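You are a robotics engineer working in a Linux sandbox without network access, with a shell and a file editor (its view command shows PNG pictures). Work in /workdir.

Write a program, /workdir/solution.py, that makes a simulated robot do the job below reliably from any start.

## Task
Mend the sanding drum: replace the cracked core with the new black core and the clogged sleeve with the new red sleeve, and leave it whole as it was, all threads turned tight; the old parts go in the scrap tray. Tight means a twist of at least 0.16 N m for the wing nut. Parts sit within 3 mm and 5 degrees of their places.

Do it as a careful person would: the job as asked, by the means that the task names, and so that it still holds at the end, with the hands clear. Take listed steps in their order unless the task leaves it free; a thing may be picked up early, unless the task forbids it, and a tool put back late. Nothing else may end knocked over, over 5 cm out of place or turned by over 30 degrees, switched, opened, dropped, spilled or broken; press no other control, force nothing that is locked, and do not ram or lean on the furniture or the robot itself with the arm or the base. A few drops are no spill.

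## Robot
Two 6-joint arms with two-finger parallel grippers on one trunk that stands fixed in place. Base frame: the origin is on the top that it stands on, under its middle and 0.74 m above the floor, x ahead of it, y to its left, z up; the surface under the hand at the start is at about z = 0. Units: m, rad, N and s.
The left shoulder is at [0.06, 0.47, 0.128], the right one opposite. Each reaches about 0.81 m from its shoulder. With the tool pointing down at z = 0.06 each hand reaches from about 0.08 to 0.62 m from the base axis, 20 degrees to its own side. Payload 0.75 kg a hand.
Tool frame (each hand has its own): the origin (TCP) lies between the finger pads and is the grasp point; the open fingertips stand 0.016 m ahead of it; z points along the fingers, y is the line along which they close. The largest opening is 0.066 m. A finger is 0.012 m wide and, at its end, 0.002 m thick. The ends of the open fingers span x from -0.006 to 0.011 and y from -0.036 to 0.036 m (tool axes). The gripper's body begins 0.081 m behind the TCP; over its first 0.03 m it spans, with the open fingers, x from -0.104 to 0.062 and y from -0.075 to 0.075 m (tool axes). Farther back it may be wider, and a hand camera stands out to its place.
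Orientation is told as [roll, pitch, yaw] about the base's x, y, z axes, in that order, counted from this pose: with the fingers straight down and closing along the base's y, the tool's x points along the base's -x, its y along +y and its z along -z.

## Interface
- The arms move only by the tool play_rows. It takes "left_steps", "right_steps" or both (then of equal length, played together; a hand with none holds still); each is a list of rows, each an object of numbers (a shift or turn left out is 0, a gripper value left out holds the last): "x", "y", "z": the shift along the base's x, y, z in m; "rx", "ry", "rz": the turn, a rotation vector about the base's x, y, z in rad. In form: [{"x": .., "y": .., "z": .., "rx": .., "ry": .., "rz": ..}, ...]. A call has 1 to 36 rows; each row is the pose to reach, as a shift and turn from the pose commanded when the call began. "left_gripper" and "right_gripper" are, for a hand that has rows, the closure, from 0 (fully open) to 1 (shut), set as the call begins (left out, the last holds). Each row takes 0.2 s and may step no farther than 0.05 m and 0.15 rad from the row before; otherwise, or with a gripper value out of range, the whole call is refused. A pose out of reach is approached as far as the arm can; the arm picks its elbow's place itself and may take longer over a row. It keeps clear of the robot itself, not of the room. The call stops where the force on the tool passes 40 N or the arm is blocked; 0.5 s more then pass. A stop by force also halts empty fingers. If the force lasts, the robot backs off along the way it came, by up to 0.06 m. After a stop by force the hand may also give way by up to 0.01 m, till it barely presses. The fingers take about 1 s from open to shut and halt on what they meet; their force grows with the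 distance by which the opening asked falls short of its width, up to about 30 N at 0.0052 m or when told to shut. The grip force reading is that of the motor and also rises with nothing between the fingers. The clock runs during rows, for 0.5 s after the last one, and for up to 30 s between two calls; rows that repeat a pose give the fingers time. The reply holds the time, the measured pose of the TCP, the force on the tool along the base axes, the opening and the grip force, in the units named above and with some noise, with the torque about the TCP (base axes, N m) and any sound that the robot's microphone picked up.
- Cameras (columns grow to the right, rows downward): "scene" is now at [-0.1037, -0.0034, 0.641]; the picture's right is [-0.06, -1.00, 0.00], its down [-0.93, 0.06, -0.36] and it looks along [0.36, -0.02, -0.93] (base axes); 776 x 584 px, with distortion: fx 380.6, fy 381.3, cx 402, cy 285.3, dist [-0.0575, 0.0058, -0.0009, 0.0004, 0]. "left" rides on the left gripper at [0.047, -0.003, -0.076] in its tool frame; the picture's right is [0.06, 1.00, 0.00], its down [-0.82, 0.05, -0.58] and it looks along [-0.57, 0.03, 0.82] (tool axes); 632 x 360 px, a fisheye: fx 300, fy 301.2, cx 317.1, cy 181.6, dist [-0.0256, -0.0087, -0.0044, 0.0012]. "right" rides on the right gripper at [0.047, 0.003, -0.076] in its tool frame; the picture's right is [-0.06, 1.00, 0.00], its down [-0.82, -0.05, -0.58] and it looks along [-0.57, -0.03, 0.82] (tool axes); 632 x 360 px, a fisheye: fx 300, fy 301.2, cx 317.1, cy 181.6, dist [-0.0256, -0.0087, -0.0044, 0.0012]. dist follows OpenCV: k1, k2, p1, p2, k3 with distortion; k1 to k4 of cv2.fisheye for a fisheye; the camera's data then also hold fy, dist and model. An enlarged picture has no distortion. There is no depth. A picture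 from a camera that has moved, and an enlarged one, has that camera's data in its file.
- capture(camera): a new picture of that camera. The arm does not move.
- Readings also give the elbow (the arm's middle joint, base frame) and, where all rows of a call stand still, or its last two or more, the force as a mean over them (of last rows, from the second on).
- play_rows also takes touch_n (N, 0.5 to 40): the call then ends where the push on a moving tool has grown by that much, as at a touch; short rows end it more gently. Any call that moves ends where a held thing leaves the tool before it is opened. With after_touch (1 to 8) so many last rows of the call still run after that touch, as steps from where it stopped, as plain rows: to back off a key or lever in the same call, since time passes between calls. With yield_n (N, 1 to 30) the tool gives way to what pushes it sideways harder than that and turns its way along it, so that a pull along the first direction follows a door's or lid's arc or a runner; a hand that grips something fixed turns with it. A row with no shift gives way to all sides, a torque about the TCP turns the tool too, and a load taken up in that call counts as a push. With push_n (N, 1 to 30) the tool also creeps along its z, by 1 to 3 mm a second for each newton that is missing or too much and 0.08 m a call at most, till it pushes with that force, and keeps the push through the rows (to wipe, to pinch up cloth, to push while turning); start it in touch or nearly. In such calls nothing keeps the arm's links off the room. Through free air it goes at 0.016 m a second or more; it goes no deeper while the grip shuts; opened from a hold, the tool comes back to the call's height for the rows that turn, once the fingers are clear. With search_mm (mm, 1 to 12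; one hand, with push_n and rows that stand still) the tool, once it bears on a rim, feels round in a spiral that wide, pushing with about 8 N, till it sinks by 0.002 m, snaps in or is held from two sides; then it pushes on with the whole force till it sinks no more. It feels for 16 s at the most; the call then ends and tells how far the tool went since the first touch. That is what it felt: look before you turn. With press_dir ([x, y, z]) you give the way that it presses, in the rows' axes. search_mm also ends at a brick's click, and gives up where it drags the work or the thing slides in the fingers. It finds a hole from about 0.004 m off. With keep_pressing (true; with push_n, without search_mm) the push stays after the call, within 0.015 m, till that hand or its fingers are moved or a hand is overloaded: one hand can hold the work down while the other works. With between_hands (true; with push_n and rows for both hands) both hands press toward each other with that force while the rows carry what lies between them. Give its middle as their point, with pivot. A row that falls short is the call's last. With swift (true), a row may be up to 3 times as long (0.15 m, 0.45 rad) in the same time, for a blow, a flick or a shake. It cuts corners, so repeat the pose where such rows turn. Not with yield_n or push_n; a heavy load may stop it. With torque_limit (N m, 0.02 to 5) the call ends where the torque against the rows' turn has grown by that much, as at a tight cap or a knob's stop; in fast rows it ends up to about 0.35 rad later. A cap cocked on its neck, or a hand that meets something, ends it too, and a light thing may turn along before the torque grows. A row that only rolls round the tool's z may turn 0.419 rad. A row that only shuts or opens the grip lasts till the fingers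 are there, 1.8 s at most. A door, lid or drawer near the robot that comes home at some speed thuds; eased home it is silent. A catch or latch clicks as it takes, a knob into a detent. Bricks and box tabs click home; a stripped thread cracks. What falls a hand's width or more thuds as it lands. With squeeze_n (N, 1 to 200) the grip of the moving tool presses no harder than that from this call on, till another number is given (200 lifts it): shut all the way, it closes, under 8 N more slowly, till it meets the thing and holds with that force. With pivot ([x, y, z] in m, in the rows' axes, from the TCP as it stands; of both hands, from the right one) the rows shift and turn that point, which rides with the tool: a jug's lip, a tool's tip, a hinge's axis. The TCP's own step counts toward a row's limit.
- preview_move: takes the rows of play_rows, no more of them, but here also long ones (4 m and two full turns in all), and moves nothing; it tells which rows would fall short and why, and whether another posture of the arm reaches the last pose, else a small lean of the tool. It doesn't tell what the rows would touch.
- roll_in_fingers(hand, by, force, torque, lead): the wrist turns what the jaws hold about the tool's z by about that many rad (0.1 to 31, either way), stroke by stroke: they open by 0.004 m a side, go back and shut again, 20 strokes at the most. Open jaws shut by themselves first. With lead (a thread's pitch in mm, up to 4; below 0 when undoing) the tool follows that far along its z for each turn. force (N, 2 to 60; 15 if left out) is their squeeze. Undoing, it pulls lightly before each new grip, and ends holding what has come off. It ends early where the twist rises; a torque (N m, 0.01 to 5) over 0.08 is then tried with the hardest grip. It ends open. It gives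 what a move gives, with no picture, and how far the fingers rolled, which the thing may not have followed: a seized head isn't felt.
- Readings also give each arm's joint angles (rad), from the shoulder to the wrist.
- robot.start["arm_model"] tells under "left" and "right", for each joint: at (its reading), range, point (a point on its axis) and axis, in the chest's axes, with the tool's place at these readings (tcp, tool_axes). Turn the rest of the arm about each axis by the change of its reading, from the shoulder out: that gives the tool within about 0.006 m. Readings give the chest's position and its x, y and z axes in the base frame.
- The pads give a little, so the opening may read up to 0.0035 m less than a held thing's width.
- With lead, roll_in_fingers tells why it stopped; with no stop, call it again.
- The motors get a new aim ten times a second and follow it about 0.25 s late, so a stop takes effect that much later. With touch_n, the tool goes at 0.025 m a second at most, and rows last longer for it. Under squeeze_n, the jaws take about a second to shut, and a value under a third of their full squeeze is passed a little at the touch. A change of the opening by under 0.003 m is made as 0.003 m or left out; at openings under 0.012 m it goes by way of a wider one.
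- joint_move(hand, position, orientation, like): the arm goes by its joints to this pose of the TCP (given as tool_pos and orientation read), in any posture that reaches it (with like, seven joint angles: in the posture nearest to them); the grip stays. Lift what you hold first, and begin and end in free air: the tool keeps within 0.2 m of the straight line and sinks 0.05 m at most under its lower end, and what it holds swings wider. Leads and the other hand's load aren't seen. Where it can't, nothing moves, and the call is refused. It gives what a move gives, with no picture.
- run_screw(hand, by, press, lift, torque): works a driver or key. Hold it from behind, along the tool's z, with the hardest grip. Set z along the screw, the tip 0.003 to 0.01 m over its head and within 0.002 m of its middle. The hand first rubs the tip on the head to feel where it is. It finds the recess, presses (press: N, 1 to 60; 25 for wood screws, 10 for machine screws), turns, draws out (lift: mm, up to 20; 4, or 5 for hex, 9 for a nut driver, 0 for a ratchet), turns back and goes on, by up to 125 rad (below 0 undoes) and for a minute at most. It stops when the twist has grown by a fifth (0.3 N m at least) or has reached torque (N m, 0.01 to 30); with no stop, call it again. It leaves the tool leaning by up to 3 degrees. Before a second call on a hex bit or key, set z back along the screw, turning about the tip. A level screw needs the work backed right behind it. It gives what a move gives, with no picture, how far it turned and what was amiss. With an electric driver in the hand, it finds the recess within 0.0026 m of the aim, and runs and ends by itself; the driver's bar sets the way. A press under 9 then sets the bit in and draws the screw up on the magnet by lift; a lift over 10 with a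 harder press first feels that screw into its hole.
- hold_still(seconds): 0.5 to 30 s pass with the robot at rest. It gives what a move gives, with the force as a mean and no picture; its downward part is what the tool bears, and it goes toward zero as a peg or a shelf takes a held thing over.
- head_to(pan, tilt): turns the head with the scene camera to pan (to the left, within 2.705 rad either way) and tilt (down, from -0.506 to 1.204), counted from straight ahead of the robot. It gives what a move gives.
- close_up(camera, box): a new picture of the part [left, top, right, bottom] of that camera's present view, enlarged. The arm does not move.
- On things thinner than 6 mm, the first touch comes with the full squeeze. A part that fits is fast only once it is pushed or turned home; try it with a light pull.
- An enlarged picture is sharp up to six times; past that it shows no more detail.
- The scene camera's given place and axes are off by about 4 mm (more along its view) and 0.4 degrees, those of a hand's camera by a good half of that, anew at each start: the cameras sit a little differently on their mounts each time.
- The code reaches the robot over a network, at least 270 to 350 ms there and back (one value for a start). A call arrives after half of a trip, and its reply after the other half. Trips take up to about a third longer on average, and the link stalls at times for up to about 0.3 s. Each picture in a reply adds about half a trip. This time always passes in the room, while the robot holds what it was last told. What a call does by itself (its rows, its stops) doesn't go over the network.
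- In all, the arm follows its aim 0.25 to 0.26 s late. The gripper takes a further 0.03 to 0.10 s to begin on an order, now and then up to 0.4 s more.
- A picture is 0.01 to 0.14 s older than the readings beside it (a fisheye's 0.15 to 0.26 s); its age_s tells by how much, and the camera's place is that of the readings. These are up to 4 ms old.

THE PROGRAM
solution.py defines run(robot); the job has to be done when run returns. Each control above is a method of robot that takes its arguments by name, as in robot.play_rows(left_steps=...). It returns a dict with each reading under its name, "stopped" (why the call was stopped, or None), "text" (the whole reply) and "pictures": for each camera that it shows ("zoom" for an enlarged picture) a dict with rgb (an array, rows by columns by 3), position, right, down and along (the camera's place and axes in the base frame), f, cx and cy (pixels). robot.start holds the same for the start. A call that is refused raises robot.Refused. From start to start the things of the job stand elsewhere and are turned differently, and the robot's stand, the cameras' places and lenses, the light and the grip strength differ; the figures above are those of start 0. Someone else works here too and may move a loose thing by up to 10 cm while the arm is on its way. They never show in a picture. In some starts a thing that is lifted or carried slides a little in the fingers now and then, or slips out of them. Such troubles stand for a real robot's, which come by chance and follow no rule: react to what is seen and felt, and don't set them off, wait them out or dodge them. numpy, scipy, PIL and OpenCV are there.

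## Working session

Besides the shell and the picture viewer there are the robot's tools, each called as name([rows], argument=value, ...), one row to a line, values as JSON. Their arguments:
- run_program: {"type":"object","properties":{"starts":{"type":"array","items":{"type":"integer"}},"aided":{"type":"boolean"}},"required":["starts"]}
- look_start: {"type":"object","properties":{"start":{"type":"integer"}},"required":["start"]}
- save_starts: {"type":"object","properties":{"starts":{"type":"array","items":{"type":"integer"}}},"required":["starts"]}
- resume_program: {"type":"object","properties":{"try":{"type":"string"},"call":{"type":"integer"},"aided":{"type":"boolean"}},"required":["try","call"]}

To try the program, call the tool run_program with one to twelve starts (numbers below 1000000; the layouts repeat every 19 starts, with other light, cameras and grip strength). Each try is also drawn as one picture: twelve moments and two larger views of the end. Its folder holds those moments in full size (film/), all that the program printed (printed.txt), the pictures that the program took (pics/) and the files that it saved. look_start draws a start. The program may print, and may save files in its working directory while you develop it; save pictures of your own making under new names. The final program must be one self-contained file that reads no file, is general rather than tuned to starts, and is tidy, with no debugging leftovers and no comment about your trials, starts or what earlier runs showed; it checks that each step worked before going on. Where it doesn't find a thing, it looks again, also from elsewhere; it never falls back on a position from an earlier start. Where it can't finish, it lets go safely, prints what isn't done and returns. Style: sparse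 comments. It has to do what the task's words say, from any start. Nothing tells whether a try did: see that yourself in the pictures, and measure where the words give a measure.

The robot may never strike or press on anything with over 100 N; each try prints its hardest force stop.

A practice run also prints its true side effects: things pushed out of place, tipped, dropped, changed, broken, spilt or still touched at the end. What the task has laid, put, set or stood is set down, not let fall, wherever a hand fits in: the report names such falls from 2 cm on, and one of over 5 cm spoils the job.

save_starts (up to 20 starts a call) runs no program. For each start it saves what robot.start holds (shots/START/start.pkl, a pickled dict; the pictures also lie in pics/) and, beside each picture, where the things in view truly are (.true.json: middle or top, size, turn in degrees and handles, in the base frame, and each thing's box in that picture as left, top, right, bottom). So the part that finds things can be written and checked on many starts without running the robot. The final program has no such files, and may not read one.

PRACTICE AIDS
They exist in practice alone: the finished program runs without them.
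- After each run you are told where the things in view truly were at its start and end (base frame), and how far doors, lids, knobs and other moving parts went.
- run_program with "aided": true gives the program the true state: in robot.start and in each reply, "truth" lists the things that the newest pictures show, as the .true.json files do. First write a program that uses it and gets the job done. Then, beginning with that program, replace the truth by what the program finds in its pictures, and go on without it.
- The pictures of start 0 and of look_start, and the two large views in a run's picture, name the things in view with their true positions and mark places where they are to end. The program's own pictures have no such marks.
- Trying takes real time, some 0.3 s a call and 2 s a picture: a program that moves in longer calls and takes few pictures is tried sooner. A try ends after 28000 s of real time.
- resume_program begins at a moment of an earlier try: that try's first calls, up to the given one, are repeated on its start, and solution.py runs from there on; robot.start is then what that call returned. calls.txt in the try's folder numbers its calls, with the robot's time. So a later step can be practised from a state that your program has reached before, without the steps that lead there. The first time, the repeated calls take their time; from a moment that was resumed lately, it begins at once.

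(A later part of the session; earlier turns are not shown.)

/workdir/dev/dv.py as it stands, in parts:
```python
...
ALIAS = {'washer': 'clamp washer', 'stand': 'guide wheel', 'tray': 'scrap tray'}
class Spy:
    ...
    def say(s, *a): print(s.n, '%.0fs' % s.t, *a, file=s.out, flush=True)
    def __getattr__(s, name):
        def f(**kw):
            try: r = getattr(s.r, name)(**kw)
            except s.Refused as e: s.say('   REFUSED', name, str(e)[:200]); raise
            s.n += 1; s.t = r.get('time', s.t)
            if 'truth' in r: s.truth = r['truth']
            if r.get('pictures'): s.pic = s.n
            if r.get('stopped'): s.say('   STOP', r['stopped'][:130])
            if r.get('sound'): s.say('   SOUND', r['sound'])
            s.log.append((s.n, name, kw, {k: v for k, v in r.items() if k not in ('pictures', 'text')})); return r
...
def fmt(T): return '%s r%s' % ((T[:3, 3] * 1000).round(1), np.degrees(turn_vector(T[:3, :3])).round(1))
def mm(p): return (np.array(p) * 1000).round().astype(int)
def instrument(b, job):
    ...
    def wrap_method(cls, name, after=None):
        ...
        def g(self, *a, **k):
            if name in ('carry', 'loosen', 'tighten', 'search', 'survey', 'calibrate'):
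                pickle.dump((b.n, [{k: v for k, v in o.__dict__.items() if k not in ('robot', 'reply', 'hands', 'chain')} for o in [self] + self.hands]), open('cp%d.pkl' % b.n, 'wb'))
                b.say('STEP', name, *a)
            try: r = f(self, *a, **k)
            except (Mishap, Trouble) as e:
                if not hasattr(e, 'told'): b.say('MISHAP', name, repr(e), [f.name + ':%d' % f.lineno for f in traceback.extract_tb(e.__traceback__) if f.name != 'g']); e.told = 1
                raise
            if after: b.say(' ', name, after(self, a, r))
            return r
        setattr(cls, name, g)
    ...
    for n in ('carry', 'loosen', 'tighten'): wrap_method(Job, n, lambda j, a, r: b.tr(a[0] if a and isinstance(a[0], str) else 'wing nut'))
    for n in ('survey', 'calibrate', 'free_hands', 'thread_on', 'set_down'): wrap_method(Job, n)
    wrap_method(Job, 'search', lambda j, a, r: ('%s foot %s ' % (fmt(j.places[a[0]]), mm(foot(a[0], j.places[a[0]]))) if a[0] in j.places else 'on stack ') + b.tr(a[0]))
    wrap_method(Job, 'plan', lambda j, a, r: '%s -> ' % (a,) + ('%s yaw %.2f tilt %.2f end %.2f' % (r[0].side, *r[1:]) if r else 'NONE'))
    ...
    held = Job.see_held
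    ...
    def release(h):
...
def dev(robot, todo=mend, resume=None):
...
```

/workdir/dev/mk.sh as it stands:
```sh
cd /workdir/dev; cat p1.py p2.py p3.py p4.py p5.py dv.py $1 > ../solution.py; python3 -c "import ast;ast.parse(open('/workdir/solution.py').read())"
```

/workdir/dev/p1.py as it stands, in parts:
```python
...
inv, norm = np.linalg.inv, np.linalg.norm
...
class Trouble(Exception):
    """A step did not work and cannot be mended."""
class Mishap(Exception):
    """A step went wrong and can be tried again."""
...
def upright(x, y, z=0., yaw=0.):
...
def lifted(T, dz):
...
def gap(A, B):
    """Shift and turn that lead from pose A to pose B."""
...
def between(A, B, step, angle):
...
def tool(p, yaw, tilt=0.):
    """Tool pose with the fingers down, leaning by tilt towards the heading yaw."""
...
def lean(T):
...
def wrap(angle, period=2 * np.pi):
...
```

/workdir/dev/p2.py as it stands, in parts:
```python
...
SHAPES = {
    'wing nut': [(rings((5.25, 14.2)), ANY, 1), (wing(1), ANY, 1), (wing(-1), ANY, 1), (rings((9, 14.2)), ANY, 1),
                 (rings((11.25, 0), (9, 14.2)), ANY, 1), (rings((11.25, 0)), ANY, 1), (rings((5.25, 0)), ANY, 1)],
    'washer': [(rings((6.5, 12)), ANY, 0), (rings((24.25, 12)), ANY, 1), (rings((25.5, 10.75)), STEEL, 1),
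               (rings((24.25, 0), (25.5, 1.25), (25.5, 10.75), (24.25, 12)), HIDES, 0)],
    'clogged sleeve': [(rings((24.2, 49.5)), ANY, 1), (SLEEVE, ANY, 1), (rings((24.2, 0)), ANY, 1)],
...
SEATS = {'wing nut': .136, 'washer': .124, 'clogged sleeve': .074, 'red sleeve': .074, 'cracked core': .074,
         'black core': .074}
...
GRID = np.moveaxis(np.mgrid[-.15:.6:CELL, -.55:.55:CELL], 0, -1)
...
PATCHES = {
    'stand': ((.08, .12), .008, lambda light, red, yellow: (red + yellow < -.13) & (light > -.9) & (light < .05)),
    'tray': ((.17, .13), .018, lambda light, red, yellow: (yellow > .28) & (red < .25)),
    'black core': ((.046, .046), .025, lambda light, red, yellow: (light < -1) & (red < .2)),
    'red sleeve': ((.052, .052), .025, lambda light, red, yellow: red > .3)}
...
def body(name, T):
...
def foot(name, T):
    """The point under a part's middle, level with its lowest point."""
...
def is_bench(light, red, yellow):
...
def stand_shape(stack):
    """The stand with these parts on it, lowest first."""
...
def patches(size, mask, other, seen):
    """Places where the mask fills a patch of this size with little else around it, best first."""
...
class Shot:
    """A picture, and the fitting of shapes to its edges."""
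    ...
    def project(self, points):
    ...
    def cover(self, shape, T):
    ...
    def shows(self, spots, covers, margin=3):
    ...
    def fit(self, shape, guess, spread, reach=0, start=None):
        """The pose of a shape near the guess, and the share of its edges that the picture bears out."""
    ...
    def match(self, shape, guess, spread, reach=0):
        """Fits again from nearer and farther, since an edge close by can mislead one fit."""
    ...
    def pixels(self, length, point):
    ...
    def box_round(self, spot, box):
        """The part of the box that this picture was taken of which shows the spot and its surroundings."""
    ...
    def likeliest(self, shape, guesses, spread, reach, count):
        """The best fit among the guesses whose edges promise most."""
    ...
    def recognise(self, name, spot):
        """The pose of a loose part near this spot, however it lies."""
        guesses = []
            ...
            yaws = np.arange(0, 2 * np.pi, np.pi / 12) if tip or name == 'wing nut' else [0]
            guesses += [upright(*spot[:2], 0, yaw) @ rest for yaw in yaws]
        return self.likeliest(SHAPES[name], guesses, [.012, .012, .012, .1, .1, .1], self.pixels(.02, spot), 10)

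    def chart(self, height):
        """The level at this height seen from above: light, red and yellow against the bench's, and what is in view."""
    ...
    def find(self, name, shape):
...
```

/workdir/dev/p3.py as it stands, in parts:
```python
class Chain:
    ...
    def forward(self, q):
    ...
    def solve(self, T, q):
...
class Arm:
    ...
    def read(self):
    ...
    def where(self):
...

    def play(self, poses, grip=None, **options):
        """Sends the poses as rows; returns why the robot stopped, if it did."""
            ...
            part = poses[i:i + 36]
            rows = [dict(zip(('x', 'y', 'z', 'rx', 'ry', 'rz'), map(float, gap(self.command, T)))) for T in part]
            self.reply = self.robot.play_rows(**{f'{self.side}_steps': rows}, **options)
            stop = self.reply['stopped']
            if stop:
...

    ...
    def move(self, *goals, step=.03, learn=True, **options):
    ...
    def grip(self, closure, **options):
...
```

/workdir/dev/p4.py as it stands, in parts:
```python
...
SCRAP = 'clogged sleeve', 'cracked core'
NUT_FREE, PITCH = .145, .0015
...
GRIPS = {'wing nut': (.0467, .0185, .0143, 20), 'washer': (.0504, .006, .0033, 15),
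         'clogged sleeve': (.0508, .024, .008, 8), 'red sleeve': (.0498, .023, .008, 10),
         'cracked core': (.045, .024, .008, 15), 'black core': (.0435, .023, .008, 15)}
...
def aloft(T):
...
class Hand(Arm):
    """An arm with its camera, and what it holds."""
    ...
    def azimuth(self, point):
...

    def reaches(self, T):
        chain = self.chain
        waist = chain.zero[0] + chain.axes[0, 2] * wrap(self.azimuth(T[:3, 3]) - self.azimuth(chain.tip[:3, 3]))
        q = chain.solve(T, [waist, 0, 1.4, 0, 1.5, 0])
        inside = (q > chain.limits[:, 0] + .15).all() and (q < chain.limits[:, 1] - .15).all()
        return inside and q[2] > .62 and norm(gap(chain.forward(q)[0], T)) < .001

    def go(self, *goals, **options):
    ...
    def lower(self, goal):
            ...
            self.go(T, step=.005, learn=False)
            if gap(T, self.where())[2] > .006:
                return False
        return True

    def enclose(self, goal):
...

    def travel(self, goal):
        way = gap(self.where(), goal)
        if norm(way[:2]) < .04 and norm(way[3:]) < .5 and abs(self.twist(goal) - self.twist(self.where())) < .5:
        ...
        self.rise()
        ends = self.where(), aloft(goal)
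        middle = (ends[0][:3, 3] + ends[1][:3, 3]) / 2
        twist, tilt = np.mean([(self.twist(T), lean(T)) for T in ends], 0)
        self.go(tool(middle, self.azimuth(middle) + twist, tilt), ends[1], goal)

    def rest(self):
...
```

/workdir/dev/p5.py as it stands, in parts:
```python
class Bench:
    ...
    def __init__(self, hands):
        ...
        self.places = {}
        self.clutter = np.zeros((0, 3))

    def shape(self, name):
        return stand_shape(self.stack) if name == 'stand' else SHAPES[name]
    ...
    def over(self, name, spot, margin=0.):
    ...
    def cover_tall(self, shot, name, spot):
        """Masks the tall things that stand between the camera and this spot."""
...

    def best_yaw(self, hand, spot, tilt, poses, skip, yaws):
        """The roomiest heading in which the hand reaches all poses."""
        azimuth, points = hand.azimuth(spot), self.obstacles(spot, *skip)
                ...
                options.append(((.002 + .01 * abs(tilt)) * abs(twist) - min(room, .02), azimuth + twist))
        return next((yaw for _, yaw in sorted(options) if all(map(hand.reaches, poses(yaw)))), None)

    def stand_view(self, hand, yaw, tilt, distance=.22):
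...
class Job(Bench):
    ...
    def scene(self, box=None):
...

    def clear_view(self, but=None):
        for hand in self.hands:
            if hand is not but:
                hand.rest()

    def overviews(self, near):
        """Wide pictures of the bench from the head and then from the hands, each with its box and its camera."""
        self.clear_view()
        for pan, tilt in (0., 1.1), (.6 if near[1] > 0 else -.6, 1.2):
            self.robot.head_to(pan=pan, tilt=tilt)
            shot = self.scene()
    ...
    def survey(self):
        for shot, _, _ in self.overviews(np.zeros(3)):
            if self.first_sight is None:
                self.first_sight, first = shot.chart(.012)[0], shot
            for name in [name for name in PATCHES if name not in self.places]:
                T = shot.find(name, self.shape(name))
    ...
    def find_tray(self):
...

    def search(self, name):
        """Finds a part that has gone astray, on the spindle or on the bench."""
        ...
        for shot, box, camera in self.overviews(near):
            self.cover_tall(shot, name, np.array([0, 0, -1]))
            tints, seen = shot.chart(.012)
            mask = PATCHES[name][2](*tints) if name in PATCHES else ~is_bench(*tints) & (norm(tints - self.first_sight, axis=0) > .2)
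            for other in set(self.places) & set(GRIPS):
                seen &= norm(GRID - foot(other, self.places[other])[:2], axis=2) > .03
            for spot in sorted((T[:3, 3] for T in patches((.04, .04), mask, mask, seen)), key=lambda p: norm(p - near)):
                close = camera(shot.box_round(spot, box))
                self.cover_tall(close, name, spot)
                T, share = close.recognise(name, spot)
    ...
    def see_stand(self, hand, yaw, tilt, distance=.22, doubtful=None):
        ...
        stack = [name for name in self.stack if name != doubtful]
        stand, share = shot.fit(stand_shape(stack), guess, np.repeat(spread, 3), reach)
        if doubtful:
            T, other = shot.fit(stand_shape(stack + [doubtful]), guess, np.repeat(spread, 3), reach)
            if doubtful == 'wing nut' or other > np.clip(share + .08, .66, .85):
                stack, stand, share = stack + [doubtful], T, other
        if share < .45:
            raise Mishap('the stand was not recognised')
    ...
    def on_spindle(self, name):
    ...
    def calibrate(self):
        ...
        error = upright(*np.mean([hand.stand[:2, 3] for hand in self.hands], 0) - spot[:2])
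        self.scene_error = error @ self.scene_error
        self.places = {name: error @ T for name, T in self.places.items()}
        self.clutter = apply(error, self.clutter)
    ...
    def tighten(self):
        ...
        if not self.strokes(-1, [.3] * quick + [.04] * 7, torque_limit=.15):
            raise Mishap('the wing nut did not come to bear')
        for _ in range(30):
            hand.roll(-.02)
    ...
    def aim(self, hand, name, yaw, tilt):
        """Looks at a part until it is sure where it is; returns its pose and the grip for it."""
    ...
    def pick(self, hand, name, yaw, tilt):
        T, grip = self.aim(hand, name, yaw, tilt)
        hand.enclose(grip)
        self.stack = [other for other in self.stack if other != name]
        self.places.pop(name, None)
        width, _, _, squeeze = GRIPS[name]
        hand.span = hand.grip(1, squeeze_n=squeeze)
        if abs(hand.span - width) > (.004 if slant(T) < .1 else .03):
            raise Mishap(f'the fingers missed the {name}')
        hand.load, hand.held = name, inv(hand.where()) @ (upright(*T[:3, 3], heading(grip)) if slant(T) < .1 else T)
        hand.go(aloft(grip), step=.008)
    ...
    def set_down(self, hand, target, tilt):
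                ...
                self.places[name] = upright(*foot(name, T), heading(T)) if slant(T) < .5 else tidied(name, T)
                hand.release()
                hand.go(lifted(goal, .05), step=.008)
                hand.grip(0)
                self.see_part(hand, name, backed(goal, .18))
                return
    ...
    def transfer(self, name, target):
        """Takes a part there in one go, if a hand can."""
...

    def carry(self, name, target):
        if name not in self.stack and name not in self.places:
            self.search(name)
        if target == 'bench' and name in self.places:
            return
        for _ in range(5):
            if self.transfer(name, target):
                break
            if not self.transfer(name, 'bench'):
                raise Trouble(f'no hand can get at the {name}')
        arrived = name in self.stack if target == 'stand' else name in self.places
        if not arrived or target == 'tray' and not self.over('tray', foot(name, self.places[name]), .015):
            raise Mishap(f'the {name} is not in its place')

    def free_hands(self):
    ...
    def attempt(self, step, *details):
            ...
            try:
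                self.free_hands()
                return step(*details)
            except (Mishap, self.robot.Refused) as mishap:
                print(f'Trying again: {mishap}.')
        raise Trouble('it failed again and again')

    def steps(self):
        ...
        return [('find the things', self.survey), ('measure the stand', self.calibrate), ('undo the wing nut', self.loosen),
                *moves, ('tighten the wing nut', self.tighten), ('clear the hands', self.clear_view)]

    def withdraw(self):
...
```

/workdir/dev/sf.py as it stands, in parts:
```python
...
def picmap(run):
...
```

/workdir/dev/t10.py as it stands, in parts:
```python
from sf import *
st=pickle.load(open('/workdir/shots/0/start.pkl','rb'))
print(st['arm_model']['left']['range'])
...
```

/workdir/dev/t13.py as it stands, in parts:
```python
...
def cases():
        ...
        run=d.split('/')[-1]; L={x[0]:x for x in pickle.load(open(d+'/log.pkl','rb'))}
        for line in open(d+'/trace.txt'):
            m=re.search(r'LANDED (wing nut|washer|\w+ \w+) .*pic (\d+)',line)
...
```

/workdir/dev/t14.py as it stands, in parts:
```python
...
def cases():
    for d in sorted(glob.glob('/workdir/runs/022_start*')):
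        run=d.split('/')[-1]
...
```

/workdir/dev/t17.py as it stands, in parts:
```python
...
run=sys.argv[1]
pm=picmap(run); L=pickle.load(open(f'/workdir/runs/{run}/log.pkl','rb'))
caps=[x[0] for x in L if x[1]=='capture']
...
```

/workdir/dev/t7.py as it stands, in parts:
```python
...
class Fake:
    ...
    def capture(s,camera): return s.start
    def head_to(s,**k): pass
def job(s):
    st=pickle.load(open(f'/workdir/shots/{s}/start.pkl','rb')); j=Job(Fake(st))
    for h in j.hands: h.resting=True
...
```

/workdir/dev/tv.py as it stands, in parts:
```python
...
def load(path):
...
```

View /tmp/a.png

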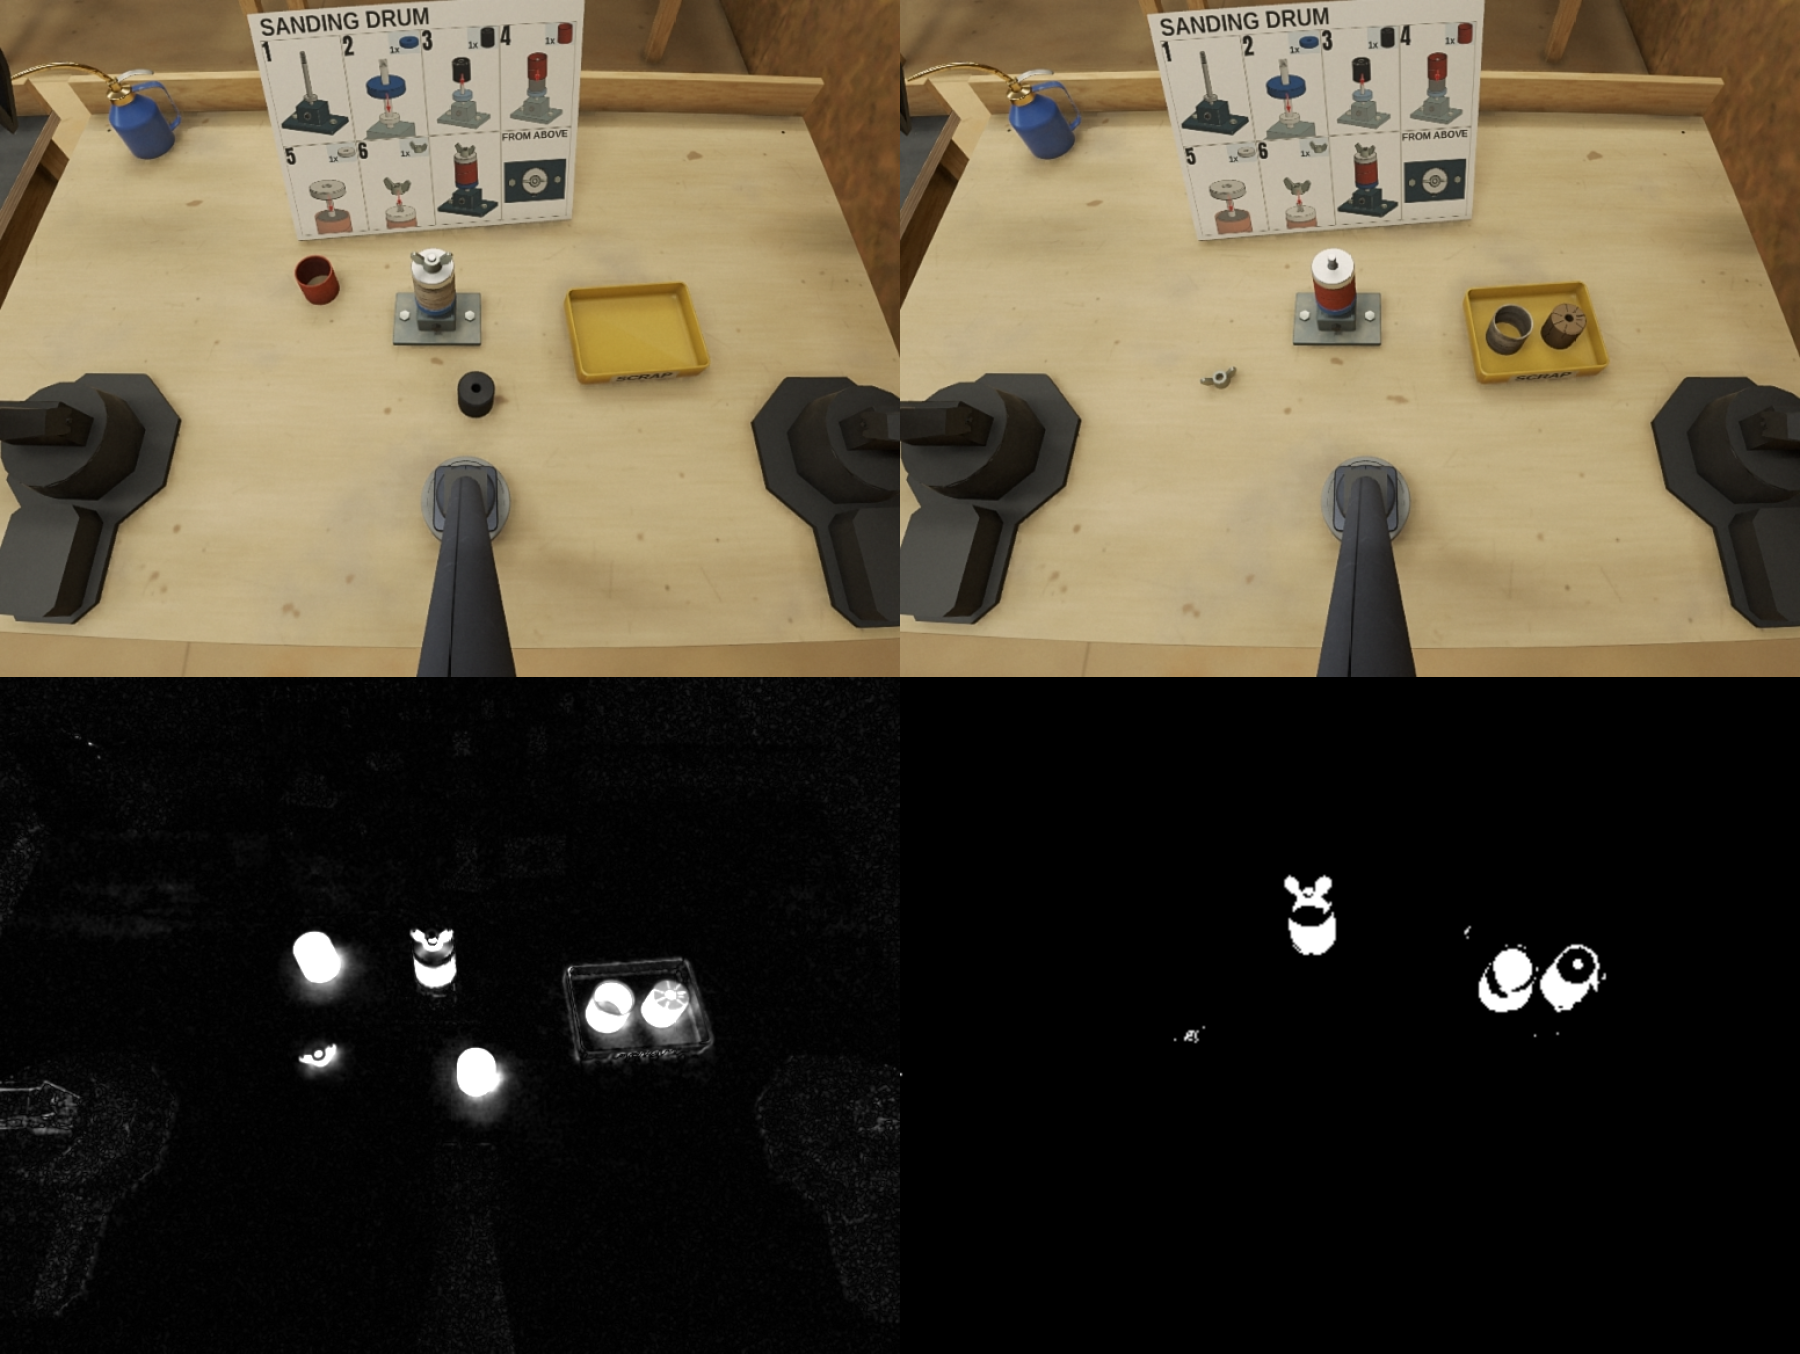

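```bash
cd /workdir/dev; python3 - <<'EOF'
import re
def sub(path, old, new, count=1):
    s=open(path).read(); assert s.count(old)>=1, (path, old); assert count!=1 or s.count(old)==1, (path, old, s.count(old)); open(path,'w').write(s.replace(old,new))
# p3
sub('p3.py', '''    def play(self, poses, grip=None, **options):''', '''    def rows(self, poses):
        keys = 'x', 'y', 'z', 'rx', 'ry', 'rz'
        return {f'{self.side}_steps': [dict(zip(keys, map(float, gap(self.command, T)))) for T in poses]}

    def play(self, poses, grip=None, **options):''')
sub('p3.py', '''            rows = [dict(zip(('x', 'y', 'z', 'rx', 'ry', 'rz'), map(float, gap(self.command, T)))) for T in part]
            self.reply = self.robot.play_rows(**{f'{self.side}_steps': rows}, **options)
''', '''            self.reply = self.robot.play_rows(**self.rows(part), **options)
''')
# p4
sub('p4.py', '''    def reaches(self, T):
        chain = self.chain
        waist = chain.zero[0] + chain.axes[0, 2] * wrap(self.azimuth(T[:3, 3]) - self.azimuth(chain.tip[:3, 3]))
        q = chain.solve(T, [waist, 0, 1.4, 0, 1.5, 0])
        inside = (q > chain.limits[:, 0] + .15).all() and (q < chain.limits[:, 1] - .15).all()
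        return inside and q[2] > .62 and norm(gap(chain.forward(q)[0], T)) < .001
''', '''    def posture(self, T):
        swing = wrap(self.azimuth(T[:3, 3]) - self.azimuth(self.chain.tip[:3, 3]))
        return self.chain.solve(T, [self.chain.zero[0] + self.chain.axes[0, 2] * swing, 0, 1.4, 0, 1.5, 0])

    def reaches(self, T):
        q, (low, high) = self.posture(T), self.chain.limits.T
        inside = (q > low + .15).all() and (q < high - .15).all()
        return inside and q[2] > .62 and norm(gap(self.chain.forward(q)[0], T)) < .001

    def admits(self, T):
        """Whether the robot's guard against meeting itself lets the hand get there."""
        goal = self.chain.forward(self.posture(lifted(T, -.01)) - self.offsets)[0]
        poses = [aloft(self.where()), *self.route(goal)]
        short = re.search(r'short: row ([\\d, ]+)', self.robot.preview_move(**self.rows(poses))['text'])
        return not short or str(len(poses)) not in short[1]
''')
sub('p4.py', '''            if gap(T, self.where())[2] > .006:
                return False
''', '''            lag = gap(T, self.where())[2]
            if lag > .006:
                self.play([lifted(self.command, -.004)])
                if gap(T, self.where())[2] > lag - .002:
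                    return False
''')
sub('p4.py', '''    def travel(self, goal):
''', '''    def route(self, goal):
        ends = aloft(self.where()), aloft(goal)
        middle = (ends[0][:3, 3] + ends[1][:3, 3]) / 2
        twist, tilt = np.mean([(self.twist(T), lean(T)) for T in ends], 0)
        return tool(middle, self.azimuth(middle) + twist, tilt), ends[1], goal

    def travel(self, goal):
''')
sub('p4.py', '''        ends = self.where(), aloft(goal)
        middle = (ends[0][:3, 3] + ends[1][:3, 3]) / 2
        twist, tilt = np.mean([(self.twist(T), lean(T)) for T in ends], 0)
        self.go(tool(middle, self.azimuth(middle) + twist, tilt), ends[1], goal)
''', '''        self.go(*self.route(goal))
''')
# p2
sub('p2.py', '''        return self.likeliest(SHAPES[name], guesses, [.012, .012, .012, .1, .1, .1], self.pixels(.02, spot), 10)
''', '''        T, share = self.likeliest(SHAPES[name], guesses, [.012, .012, .012, .1, .1, .1], self.pixels(.02, spot), 10)
        return T, share * min(1, self.shows(self.project(body(name, T)), self.covers).mean() / .6)
''')
# p5
sub('p5.py', '''        self.clutter = np.zeros((0, 3))
''', '''        self.clutter = np.zeros((0, 3))
        self.failed_grips = []
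''')
sub('p5.py', '''    def best_yaw(self, hand, spot, tilt, poses, skip, yaws):
        """The roomiest heading in which the hand reaches all poses."""''', '''    def clear_view(self, but=None):
        for hand in self.hands:
            if hand is not but:
                hand.rest()

    def hopeless(self, grip):
        return sum(norm(gap(grip, T) / np.repeat([.02, .18], 3)) < 1 for T in self.failed_grips) > 1

    def best_yaw(self, hand, spot, tilt, poses, skip, yaws):
        """The roomiest heading in which the hand reaches all poses; the first of them is the grip."""''')
sub('p5.py', '''        return next((yaw for _, yaw in sorted(options) if all(map(hand.reaches, poses(yaw)))), None)
''', '''        for _, yaw in sorted(options):
            if all(map(hand.reaches, poses(yaw))) and not self.hopeless(poses(yaw)[0]):
                self.clear_view(but=hand)
                if hand.admits(poses(yaw)[0]):
                    return yaw
        return None
''')
sub('p5.py', '''    def clear_view(self, but=None):
        for hand in self.hands:
            if hand is not but:
                hand.rest()

    def overviews''', '''    def overviews''')
sub('p5.py', '''            if self.first_sight is None:
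                self.first_sight, first = shot.chart(.012)[0], shot
''', '''            first = self.first_sight = self.first_sight or shot
''')
sub('p5.py', '''            mask = PATCHES[name][2](*tints) if name in PATCHES else ~is_bench(*tints) & (norm(tints - self.first_sight, axis=0) > .2)
''', '''            new = np.minimum(norm(tints, axis=0), norm(tints - self.first_sight.chart(.012)[0], axis=0)) > .2
            mask = PATCHES[name][2](*tints) if name in PATCHES else new
''')
sub('p5.py', '''        self.scene_error = error @ self.scene_error
''', '''        self.scene_error, self.first_sight.T = error @ self.scene_error, error @ self.first_sight.T
''')
sub('p5.py', '''        stand, share = shot.fit(stand_shape(stack), guess, np.repeat(spread, 3), reach)
        if doubtful:
            T, other = shot.fit(stand_shape(stack + [doubtful]), guess, np.repeat(spread, 3), reach)
            if doubtful == 'wing nut' or other > np.clip(share + .08, .66, .85):
                stack, stand, share = stack + [doubtful], T, other
''', '''        stand, share = shot.match(stand_shape(stack), guess, np.repeat(spread, 3), reach)
        if doubtful:
            T, other = shot.match(stand_shape(stack + [doubtful]), guess, np.repeat(spread, 3), reach)
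            if doubtful == 'wing nut' or other > np.clip(share + .08, .66, .85):
                stack.append(doubtful)
                stand, share = (T, other) if other > share else (stand, share)
''')
sub('p5.py', '''        T, grip = self.aim(hand, name, yaw, tilt)
        hand.enclose(grip)
''', '''        T, grip = self.aim(hand, name, yaw, tilt)
        self.failed_grips.append(grip)
        hand.enclose(grip)
''')
sub('p5.py', '''        hand.load, hand.held = name, inv''', '''        self.failed_grips.pop()
        hand.load, hand.held = name, inv''')
sub('p5.py', '''    def carry(self, name, target):
        if name not in self.stack and name not in self.places:
            self.search(name)
        if target == 'bench' and name in self.places:
            return
        for _ in range(5):
            if self.transfer(name, target):
                break
            if not self.transfer(name, 'bench'):
                raise Trouble(f'no hand can get at the {name}')
        arrived = name in self.stack if target == 'stand' else name in self.places
        if not arrived or target == 'tray' and not self.over('tray', foot(name, self.places[name]), .015):
            raise Mishap(f'the {name} is not in its place')
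''', '''    def arrived(self, name, target):
        if target == 'tray':
            return name in self.laid and name in self.places and self.over('tray', foot(name, self.places[name]), .015)
        return name in (self.stack if target == 'stand' else self.places)

    def carry(self, name, target):
        for _ in range(5):
            if name not in self.stack and name not in self.places:
                self.search(name)
            if self.arrived(name, target):
                return
            if not self.transfer(name, target) and not self.transfer(name, 'bench'):
                raise Trouble(f'no hand can get at the {name}')
        raise Mishap(f'the {name} is not in its place')

    def check_scrap(self):
        self.find_tray()
        for name in SCRAP:
            if name in self.places:
                spot, wide = foot(name, self.places[name]), self.scene()
                shot = self.scene(wide.box_round(spot, [0, 0, *wide.image.shape[1::-1]]))
                self.cover_tall(shot, name, spot)
                if shot.recognise(name, spot)[1] < .6:
                    del self.places[name]
            self.carry(name, 'tray')
''')
sub('p5.py', '''        self.failed_grips = []
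''', '''        self.failed_grips = []
        self.laid = set()
''')
sub('p5.py', '''                hand.release()
                hand.go(lifted(goal, .05), step=.008)
''', '''                hand.release()
                self.laid.add(name)
                hand.go(lifted(goal, .05), step=.008)
''')
sub('p5.py', '''        self.places.pop(name, None)
        width''', '''        self.places.pop(name, None)
        self.laid.discard(name)
        width''')
sub('p5.py', '''*moves, ('tighten the wing nut', self.tighten), ('clear the hands', self.clear_view)]''', '''*moves, ('tighten the wing nut', self.tighten), ('check the scrap tray', self.check_scrap),
                ('clear the hands', self.clear_view)]''')
sub('p5.py', '''            raise Mishap('the wing nut did not come to bear')
''', '''            self.free_hands()
            if self.on_spindle('wing nut') and self.nut[2, 3] > NUT_FREE - .002:
                self.attempt(self.carry, 'wing nut', 'bench')
            raise Mishap('the wing nut did not come to bear')
''')
sub('t7.py', '''    def head_to(s,**k): pass
''', '''    def head_to(s,**k): pass
    def preview_move(s,**k): return {'text': ''}
''')
sub('dv.py', "('carry', 'loosen', 'tighten', 'search', 'survey', 'calibrate')", "('carry', 'loosen', 'tighten', 'search', 'survey', 'calibrate', 'check_scrap')")
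sub('dv.py', "('survey', 'calibrate', 'free_hands',", "('survey', 'check_scrap', 'calibrate', 'free_hands',")
sub('dv.py', "            if r.get('sound')", "            if name == 'preview_move' and 'short' in r['text']: s.say('   PREVIEW', r['text'][:120])\n            if r.get('sound')")
EOF
cat > t18.py <<'EOF'
"""search candidates on the drop experiment's scene pictures"""
from ds import *
import re
ranks={}
for d in sorted(glob.glob('/workdir/runs/022_start*')):
    run=d.split('/')[-1]; L=pickle.load(open(d+'/log.pkl','rb')); pm=picmap(run)
    caps=[x for x in L if x[1]=='capture']; A=Shot(load(pm[caps[0][0]])); ta=A.chart(.012)[0]
    for m in re.finditer(r'LANDED (\w+(?: \w+)??) (\w+(?: \w+)? \[(.*?)\] y\S+ t(\d+))? ?pic (\d+)',open(d+'/trace.txt').read()):
        name=m[1]
        if not m[3]: continue
        c=np.array(m[3].split(),float)/1000; n=int(m[5]); B=Shot(load(pm[n])); tints,seen=B.chart(.012)
        truth=[x for x in L if x[0]==n][0][3]['truth']
        for o in truth:
            nm={v:k for k,v in ALIAS.items()}.get(o['name'],o['name'])
            if 'centre' in o and nm in GRIPS and nm!=name:
                if o['centre'][2]<.06: seen&=norm(GRID-o['centre'][:2],axis=2)>.03
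        new=np.minimum(norm(tints,axis=0),norm(tints-ta,axis=0))>.2
        mask=PATCHES[name][2](*tints) if name in PATCHES else new
        P=[T[:3,3] for T in patches((.04,.04),mask,mask,seen)]
        dist=[norm(p[:2]-c[:2]) for p in P]
        print(run,name,(c*1000).round(),m[4],'n',len(P),'rank',int(np.argmin(dist)) if P else None,'off %.0f'%(1000*min(dist)) if P else None,'' if P and min(dist)<.02 else '<<<<')
EOF
python3 t18.py
```

```text
022_start0 wing nut [149. -45.  17.] 38 n 5 rank 2 off 3 
022_start1 wing nut [226.  90.  12.] 0 n 2 rank 1 off 10 
022_start1 washer [273. 351.   6.] 0 n 2 rank 0 off 4 
022_start1 clogged sleeve [202. -92.  25.] 90 n 5 rank 0 off 27 <<<<
022_start1 cracked core [349. -13.  23.] 90 n 6 rank 2 off 8 
022_start1 black core [ 99. 128.  25.] 0 n 8 rank 6 off 7 
022_start1 red sleeve [249. 212.  25.] 90 n 3 rank 0 off 14 
022_start10 wing nut [193. 114.   9.] 100 n 2 rank 1 off 16 
022_start10 washer [342. 135.   6.] 180 n 5 rank 0 off 5 
022_start10 clogged sleeve [209. -26.  25.] 90 n 8 rank 2 off 20 <<<<
022_start10 cracked core [ 160. -104.   27.] 90 n 8 rank 0 off 1 
022_start10 black core [289. 184.  65.] 51 n 8 rank 0 off 44 <<<<
022_start10 red sleeve [282. 186.  25.] 0 n 2 rank 0 off 12 
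022_start12 wing nut [321. 185.   9.] 100 n 4 rank 2 off 15 
022_start12 washer [289. 146.   6.] 180 n 4 rank 0 off 1 
022_start12 clogged sleeve [139.  31.  25.] 90 n 7 rank 3 off 20 
022_start12 cracked core [ 177. -112.   23.] 90 n 8 rank 4 off 8 
022_start12 black core [160. 102.  22.] 90 n 8 rank 1 off 3 
022_start12 red sleeve [363. 149.  25.] 90 n 4 rank 1 off 15 
022_start13 wing nut [280. -57.  22.] 180 n 2 rank 1 off 3 
022_start13 washer [198. -68.   6.] 180 n 2 rank 1 off 6 
022_start13 clogged sleeve [ 173. -149.   25.] 90 n 6 rank 1 off 21 <<<<
022_start13 cracked core [ 295. -180.   23.] 90 n 8 rank 1 off 5 
022_start13 black core [122. -42.  22.] 90 n 8 rank 4 off 6 
022_start13 red sleeve [211. 172.  25.] 0 n 3 rank 1 off 24 <<<<
022_start15 wing nut [267. 107.   9.] 100 n 1 rank 0 off 8 
022_start15 washer [214. 189.   6.] 0 n 2 rank 0 off 4 
022_start15 clogged sleeve [182. -28.  25.] 0 n 5 rank 1 off 9 
022_start15 cracked core [186.   1.  65.] 58 n 6 rank 2 off 28 <<<<
022_start15 black core [-12. 149.  22.] 90 n 8 rank 5 off 12 
022_start15 red sleeve [-2. 93. 25.] 90 n 3 rank 0 off 5 
022_start16 wing nut [217.  90.  12.] 0 n 2 rank 1 off 9 
022_start2 wing nut [144.  97.   9.] 100 n 2 rank 1 off 13 
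022_start2 washer [222. 171.   6.] 0 n 2 rank 0 off 1 
022_start2 clogged sleeve [ 162. -113.   25.] 90 n 6 rank 1 off 20 <<<<
022_start2 cracked core [ 527. -123.   25.] 180 n 7 rank 1 off 20 
022_start2 black core [366. 111.  25.] 0 n 8 rank 7 off 74 <<<<
022_start2 red sleeve [225. 279.  25.] 90 n 3 rank 0 off 10 
022_start3 wing nut [137. 330.   9.] 100 n 2 rank 1 off 3 
022_start3 washer [165. 176.   6.] 0 n 2 rank 0 off 16 
022_start3 clogged sleeve [174. -95.  25.] 0 n 6 rank 0 off 12 
022_start3 cracked core [-230. -332.   23.] 90 n 4 rank 3 off 477 <<<<
022_start3 black core [171. 158.  37.] 0 n 8 rank 4 off 242 <<<<
022_start3 red sleeve [ 61. 204.  25.] 90 n 2 rank 0 off 21 <<<<
022_start4 wing nut [162. 261.   9.] 100 n 2 rank 1 off 17 
022_start4 washer [120. 178.   6.] 0 n 3 rank 1 off 5 
022_start4 clogged sleeve [224. -41.  25.] 90 n 5 rank 0 off 24 <<<<
022_start4 cracked core [ 430. -146.   25.] 0 n 6 rank 1 off 16 
022_start4 black core [ 40. 187.  22.] 90 n 8 rank 2 off 11 
022_start4 red sleeve [134.  44.  25.] 90 n 2 rank 0 off 2 
022_start7 wing nut [ 73. 133.   9.] 100 n 2 rank 1 off 6 
022_start7 washer [316. 175.   6.] 0 n 2 rank 1 off 13 
022_start7 clogged sleeve [163. -62.  25.] 0 n 6 rank 0 off 11 
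022_start7 cracked core [-482.  457. -715.] 180 n 5 rank 3 off 827 <<<<
022_start7 black core [330. 228.  25.] 0 n 8 rank 0 off 5 
022_start7 red sleeve [233. 195.  25.] 90 n 3 rank 0 off 16 
022_start8 wing nut [249. -99.  10.] 97 n 2 rank 1 off 7 
022_start8 washer [201. -54.   6.] 0 n 2 rank 1 off 7 
022_start8 clogged sleeve [ 343. -211.   25.] 0 n 5 rank 1 off 3 
022_start8 cracked core [ 335. -160.   23.] 90 n 8 rank 1 off 7 
022_start8 black core [164.   4.  22.] 90 n 8 rank 1 off 4 
022_start8 red sleeve [273.  74.  25.] 90 n 2 rank 0 off 13 
```

```bash
cd /workdir/dev; cat > sub.py <<'EOF'
def sub(path, old, new):
    s=open(path).read(); assert s.count(old)==1, (path, old, s.count(old)); open(path,'w').write(s.replace(old,new))
EOF
python3 - <<'EOF'
from sub import sub
sub('p5.py','''    def search(self, name):''','''    def traces(self, name, shot):
        """Spots where this picture may show the part."""
        height = body(name, np.eye(4))[:, 2].mean()
        self.cover_tall(shot, name, np.array([0, 0, -1]))
        (tints, seen), (before, bare) = shot.chart(height), self.first_sight.chart(height)
        changed = norm(tints - before, axis=0) > .2
        mask = PATCHES[name][2](*tints) & (changed | ~bare) if name in PATCHES else changed & (norm(tints, axis=0) > .2)
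        for other in set(self.places) & set(GRIPS):
            seen &= norm(GRID - foot(other, self.places[other])[:2], axis=2) > .03
        return [T[:3, 3] for T in patches((.03 + height,) * 2, mask, mask, seen)]

    def search(self, name):''')
s=open('p5.py').read()
a=s.index("            self.cover_tall(shot, name, np.array([0, 0, -1]))\n            tints, seen = shot.chart(.012)"); b=s.index("                close = camera(")
s=s[:a]+"            for spot in sorted(self.traces(name, shot), key=lambda spot: norm(spot - near)):\n"+s[b:]
open('p5.py','w').write(s)
sub('p2.py','''                self.cover_tall(close, name, spot)''','') if 0 else 0
sub('p2.py','''            guesses += [upright(*spot[:2], 0, yaw) @ rest for yaw in yaws]''','''            guesses += [upright(*spot[:2], 0, yaw) @ rest for yaw in yaws]''')
EOF
cat > t18.py <<'EOF'
"""search candidates on the drop experiment's scene pictures"""
from ds import *
import re
class Fake:
    def __init__(s,st): s.start=st
st=pickle.load(open('/workdir/shots/0/start.pkl','rb'))
for d in sorted(glob.glob('/workdir/runs/022_start*')):
    run=d.split('/')[-1]; L=pickle.load(open(d+'/log.pkl','rb')); pm=picmap(run)
    caps=[x for x in L if x[1]=='capture']; A=Shot(load(pm[caps[0][0]])); j=Job(Fake(st)); j.first_sight=A; P0={}
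    for nm in PATCHES:
        T=A.find(nm,j.shape(nm)); A.cover(j.shape(nm),T); P0[nm]=T
    j.stack=[]
    for m in re.finditer(r'LANDED (\w+(?: \w+)??) (\w+(?: \w+)? \[(.*?)\] y\S+ t(\d+))? ?pic (\d+)',open(d+'/trace.txt').read()):
        name=m[1]
        if not m[3]: continue
        c=np.array(m[3].split(),float)/1000; n=int(m[5]); B=Shot(load(pm[n]))
        truth=[x for x in L if x[0]==n][0][3]['truth']; j.places={k:P0[k] for k in ('stand','tray')}; j.stack=[]
        for o in truth:
            nm={v:k for k,v in ALIAS.items()}.get(o['name'],o['name'])
            if 'centre' in o and nm in GRIPS and nm!=name:
                if o['centre'][2]<.07: j.places[nm]=upright(*o['centre'][:2])
        j.stack=[k for k in ('cracked core','clogged sleeve','washer') if list(SEATS).index(k)>list(SEATS).index(name) or k=='cracked core' and name=='clogged sleeve'] if name not in PATCHES else []
        P=j.traces(name,B)
        dist=[norm(p[:2]-c[:2]) for p in P]
        if not P or min(dist)>.012: print(run,name,(c*1000).round(),m[4],'n',len(P),'rank',int(np.argmin(dist)) if P else None,'off %.0f'%(1000*min(dist)) if P else None,'' if P and min(dist)<.02 else '<<<<')
EOF
python3 t18.py
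```

```text
022_start1 clogged sleeve [202. -92.  25.] 90 n 6 rank 0 off 25 <<<<
022_start1 black core [ 99. 128.  25.] 0 n 2 rank 0 off 14 
022_start10 wing nut [193. 114.   9.] 100 n 1 rank 0 off 13 
022_start10 clogged sleeve [209. -26.  25.] 90 n 4 rank 0 off 17 
022_start10 black core [289. 184.  65.] 51 n 3 rank 0 off 33 <<<<
022_start10 red sleeve [282. 186.  25.] 0 n 1 rank 0 off 12 
022_start12 clogged sleeve [139.  31.  25.] 90 n 2 rank 0 off 18 
022_start13 wing nut [280. -57.  22.] 180 n 1 rank 0 off 15 
022_start13 clogged sleeve [ 173. -149.   25.] 90 n 4 rank 0 off 18 
022_start15 wing nut [267. 107.   9.] 100 n 0 rank None None <<<<
022_start15 cracked core [186.   1.  65.] 58 n 3 rank 0 off 22 <<<<
022_start2 clogged sleeve [ 162. -113.   25.] 90 n 4 rank 0 off 22 <<<<
022_start2 cracked core [ 527. -123.   25.] 180 n 5 rank 0 off 20 
022_start2 black core [366. 111.  25.] 0 n 1 rank 0 off 21 <<<<
022_start3 washer [165. 176.   6.] 0 n 1 rank 0 off 15 
022_start3 cracked core [-230. -332.   23.] 90 n 1 rank 0 off 480 <<<<
022_start3 black core [171. 158.  37.] 0 n 2 rank 0 off 13 
022_start3 red sleeve [ 61. 204.  25.] 90 n 1 rank 0 off 14 
022_start4 wing nut [162. 261.   9.] 100 n 1 rank 0 off 15 
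022_start4 clogged sleeve [224. -41.  25.] 90 n 4 rank 0 off 22 <<<<
022_start7 washer [316. 175.   6.] 0 n 1 rank 0 off 15 
022_start7 cracked core [-482.  457. -715.] 180 n 1 rank 0 off 828 <<<<
```

```bash
cd /workdir/dev; python3 - <<'EOF'
from sub import sub
sub('p5.py','''        return [T[:3, 3] for T in patches((.03 + height,) * 2, mask, mask, seen)]
''','''        spots = [T[:2, 3] for T in patches((.03 + height,) * 2, mask, mask, seen)]
        return [np.r_[GRID[mask & seen & (norm(GRID - spot, axis=2) < .045)].mean(0), 0] for spot in spots]
''')
sub('p2.py','self.pixels(.02, spot), 10)','self.pixels(.024, spot), 10)')
EOF
python3 t18.py
```

```text
022_start1 clogged sleeve [202. -92.  25.] 90 n 6 rank 3 off 21 <<<<
022_start10 clogged sleeve [209. -26.  25.] 90 n 4 rank 0 off 20 <<<<
022_start10 black core [289. 184.  65.] 51 n 3 rank 0 off 53 <<<<
022_start10 red sleeve [282. 186.  25.] 0 n 1 rank 0 off 28 <<<<
022_start12 clogged sleeve [139.  31.  25.] 90 n 2 rank 0 off 19 
022_start13 clogged sleeve [ 173. -149.   25.] 90 n 4 rank 0 off 20 
022_start15 wing nut [267. 107.   9.] 100 n 0 rank None None <<<<
022_start15 cracked core [186.   1.  65.] 58 n 3 rank 0 off 37 <<<<
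022_start2 clogged sleeve [ 162. -113.   25.] 90 n 4 rank 0 off 18 
022_start2 cracked core [ 527. -123.   25.] 180 n 5 rank 1 off 16 
022_start3 cracked core [-230. -332.   23.] 90 n 1 rank 0 off 496 <<<<
022_start3 black core [171. 158.  37.] 0 n 2 rank 0 off 21 <<<<
022_start3 red sleeve [ 61. 204.  25.] 90 n 1 rank 0 off 15 
022_start4 clogged sleeve [224. -41.  25.] 90 n 4 rank 0 off 25 <<<<
022_start7 washer [316. 175.   6.] 0 n 1 rank 0 off 12 
022_start7 cracked core [-482.  457. -715.] 180 n 1 rank 0 off 836 <<<<
```

```bash
cd /workdir/dev; cat > e16.py <<'EOF'
def todo(job, b):
    rng = np.random.default_rng(int(abs(b.start['left_tool_pos'][0]) * 1e6 + abs(b.start['right_force'][0]) * 1e3))
    names = ['wing nut', 'washer', 'clogged sleeve', 'cracked core', 'black core', 'red sleeve', 'washer', 'wing nut']
    chosen = {i: (rng.integers(2), rng.uniform(.2, .95)) for i in rng.choice(8, NDROP, replace=False, p=np.array([2, 1, 1, 1, 1, 1, 1, 2]) / 10)}
    state = dict(step=-1, go=0); go = Hand.go
    def dropping(h, *goals, **k):
        if h.load and state['step'] in chosen and h.load == names[state['step']]:
            which, u = chosen[state['step']]
            if state['go'] == which:
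                del chosen[state['step']]
                path = [T for a, z in zip((h.where(),) + goals, goals[:2]) for T in between(a, z, .01, .1)]
                i = int(u * (len(path) - 1)); h.move(*path[i % 3:i + 1:3], learn=False)
                b.say('DROP', h.load, which, 'u%.2f' % u, fmt(h.where() @ h.held)); print('DROP', h.load, mm((h.where() @ h.held)[:3, 3]))
                h.move(path[min(i + 2, len(path) - 1)], grip=.1, squeeze_n=200, step=.01, learn=False); h.grip(0)
                name, h.load = h.load, None
                raise Mishap(f'the {name} has left the fingers')
            state['go'] += 1
        return go(h, *goals, **k)
    Hand.go = dropping
    for i, (title, *step) in enumerate(job.steps()):
        state.update(step=i - 3, go=0)
        try: job.attempt(*step)
        except Trouble as e:
            b.say('TROUBLE', title, e); print('TROUBLE', b.n, title, e); job.withdraw(); return
    print('mended', b.n, '%.0fs' % b.t)
NDROP = 2
def run(robot):
    dev(robot, todo)
EOF
sh mk.sh e16.py; python3 t7.py 1 | cut -c1-250
```

```text
1 [30  9]  | l t0.00 1.3 0.0 [17  9] | l t0.00 0.0 0.0 [33 25] | r t0.50 0.0 0.2 | r t0.50 0.0 0.2 | l t0.50 2.3 -0.0 | l t0.00 0.0 0.0 | l t0.00 0.0 0.0 | l t0.00 0.0 0.0 18s
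```

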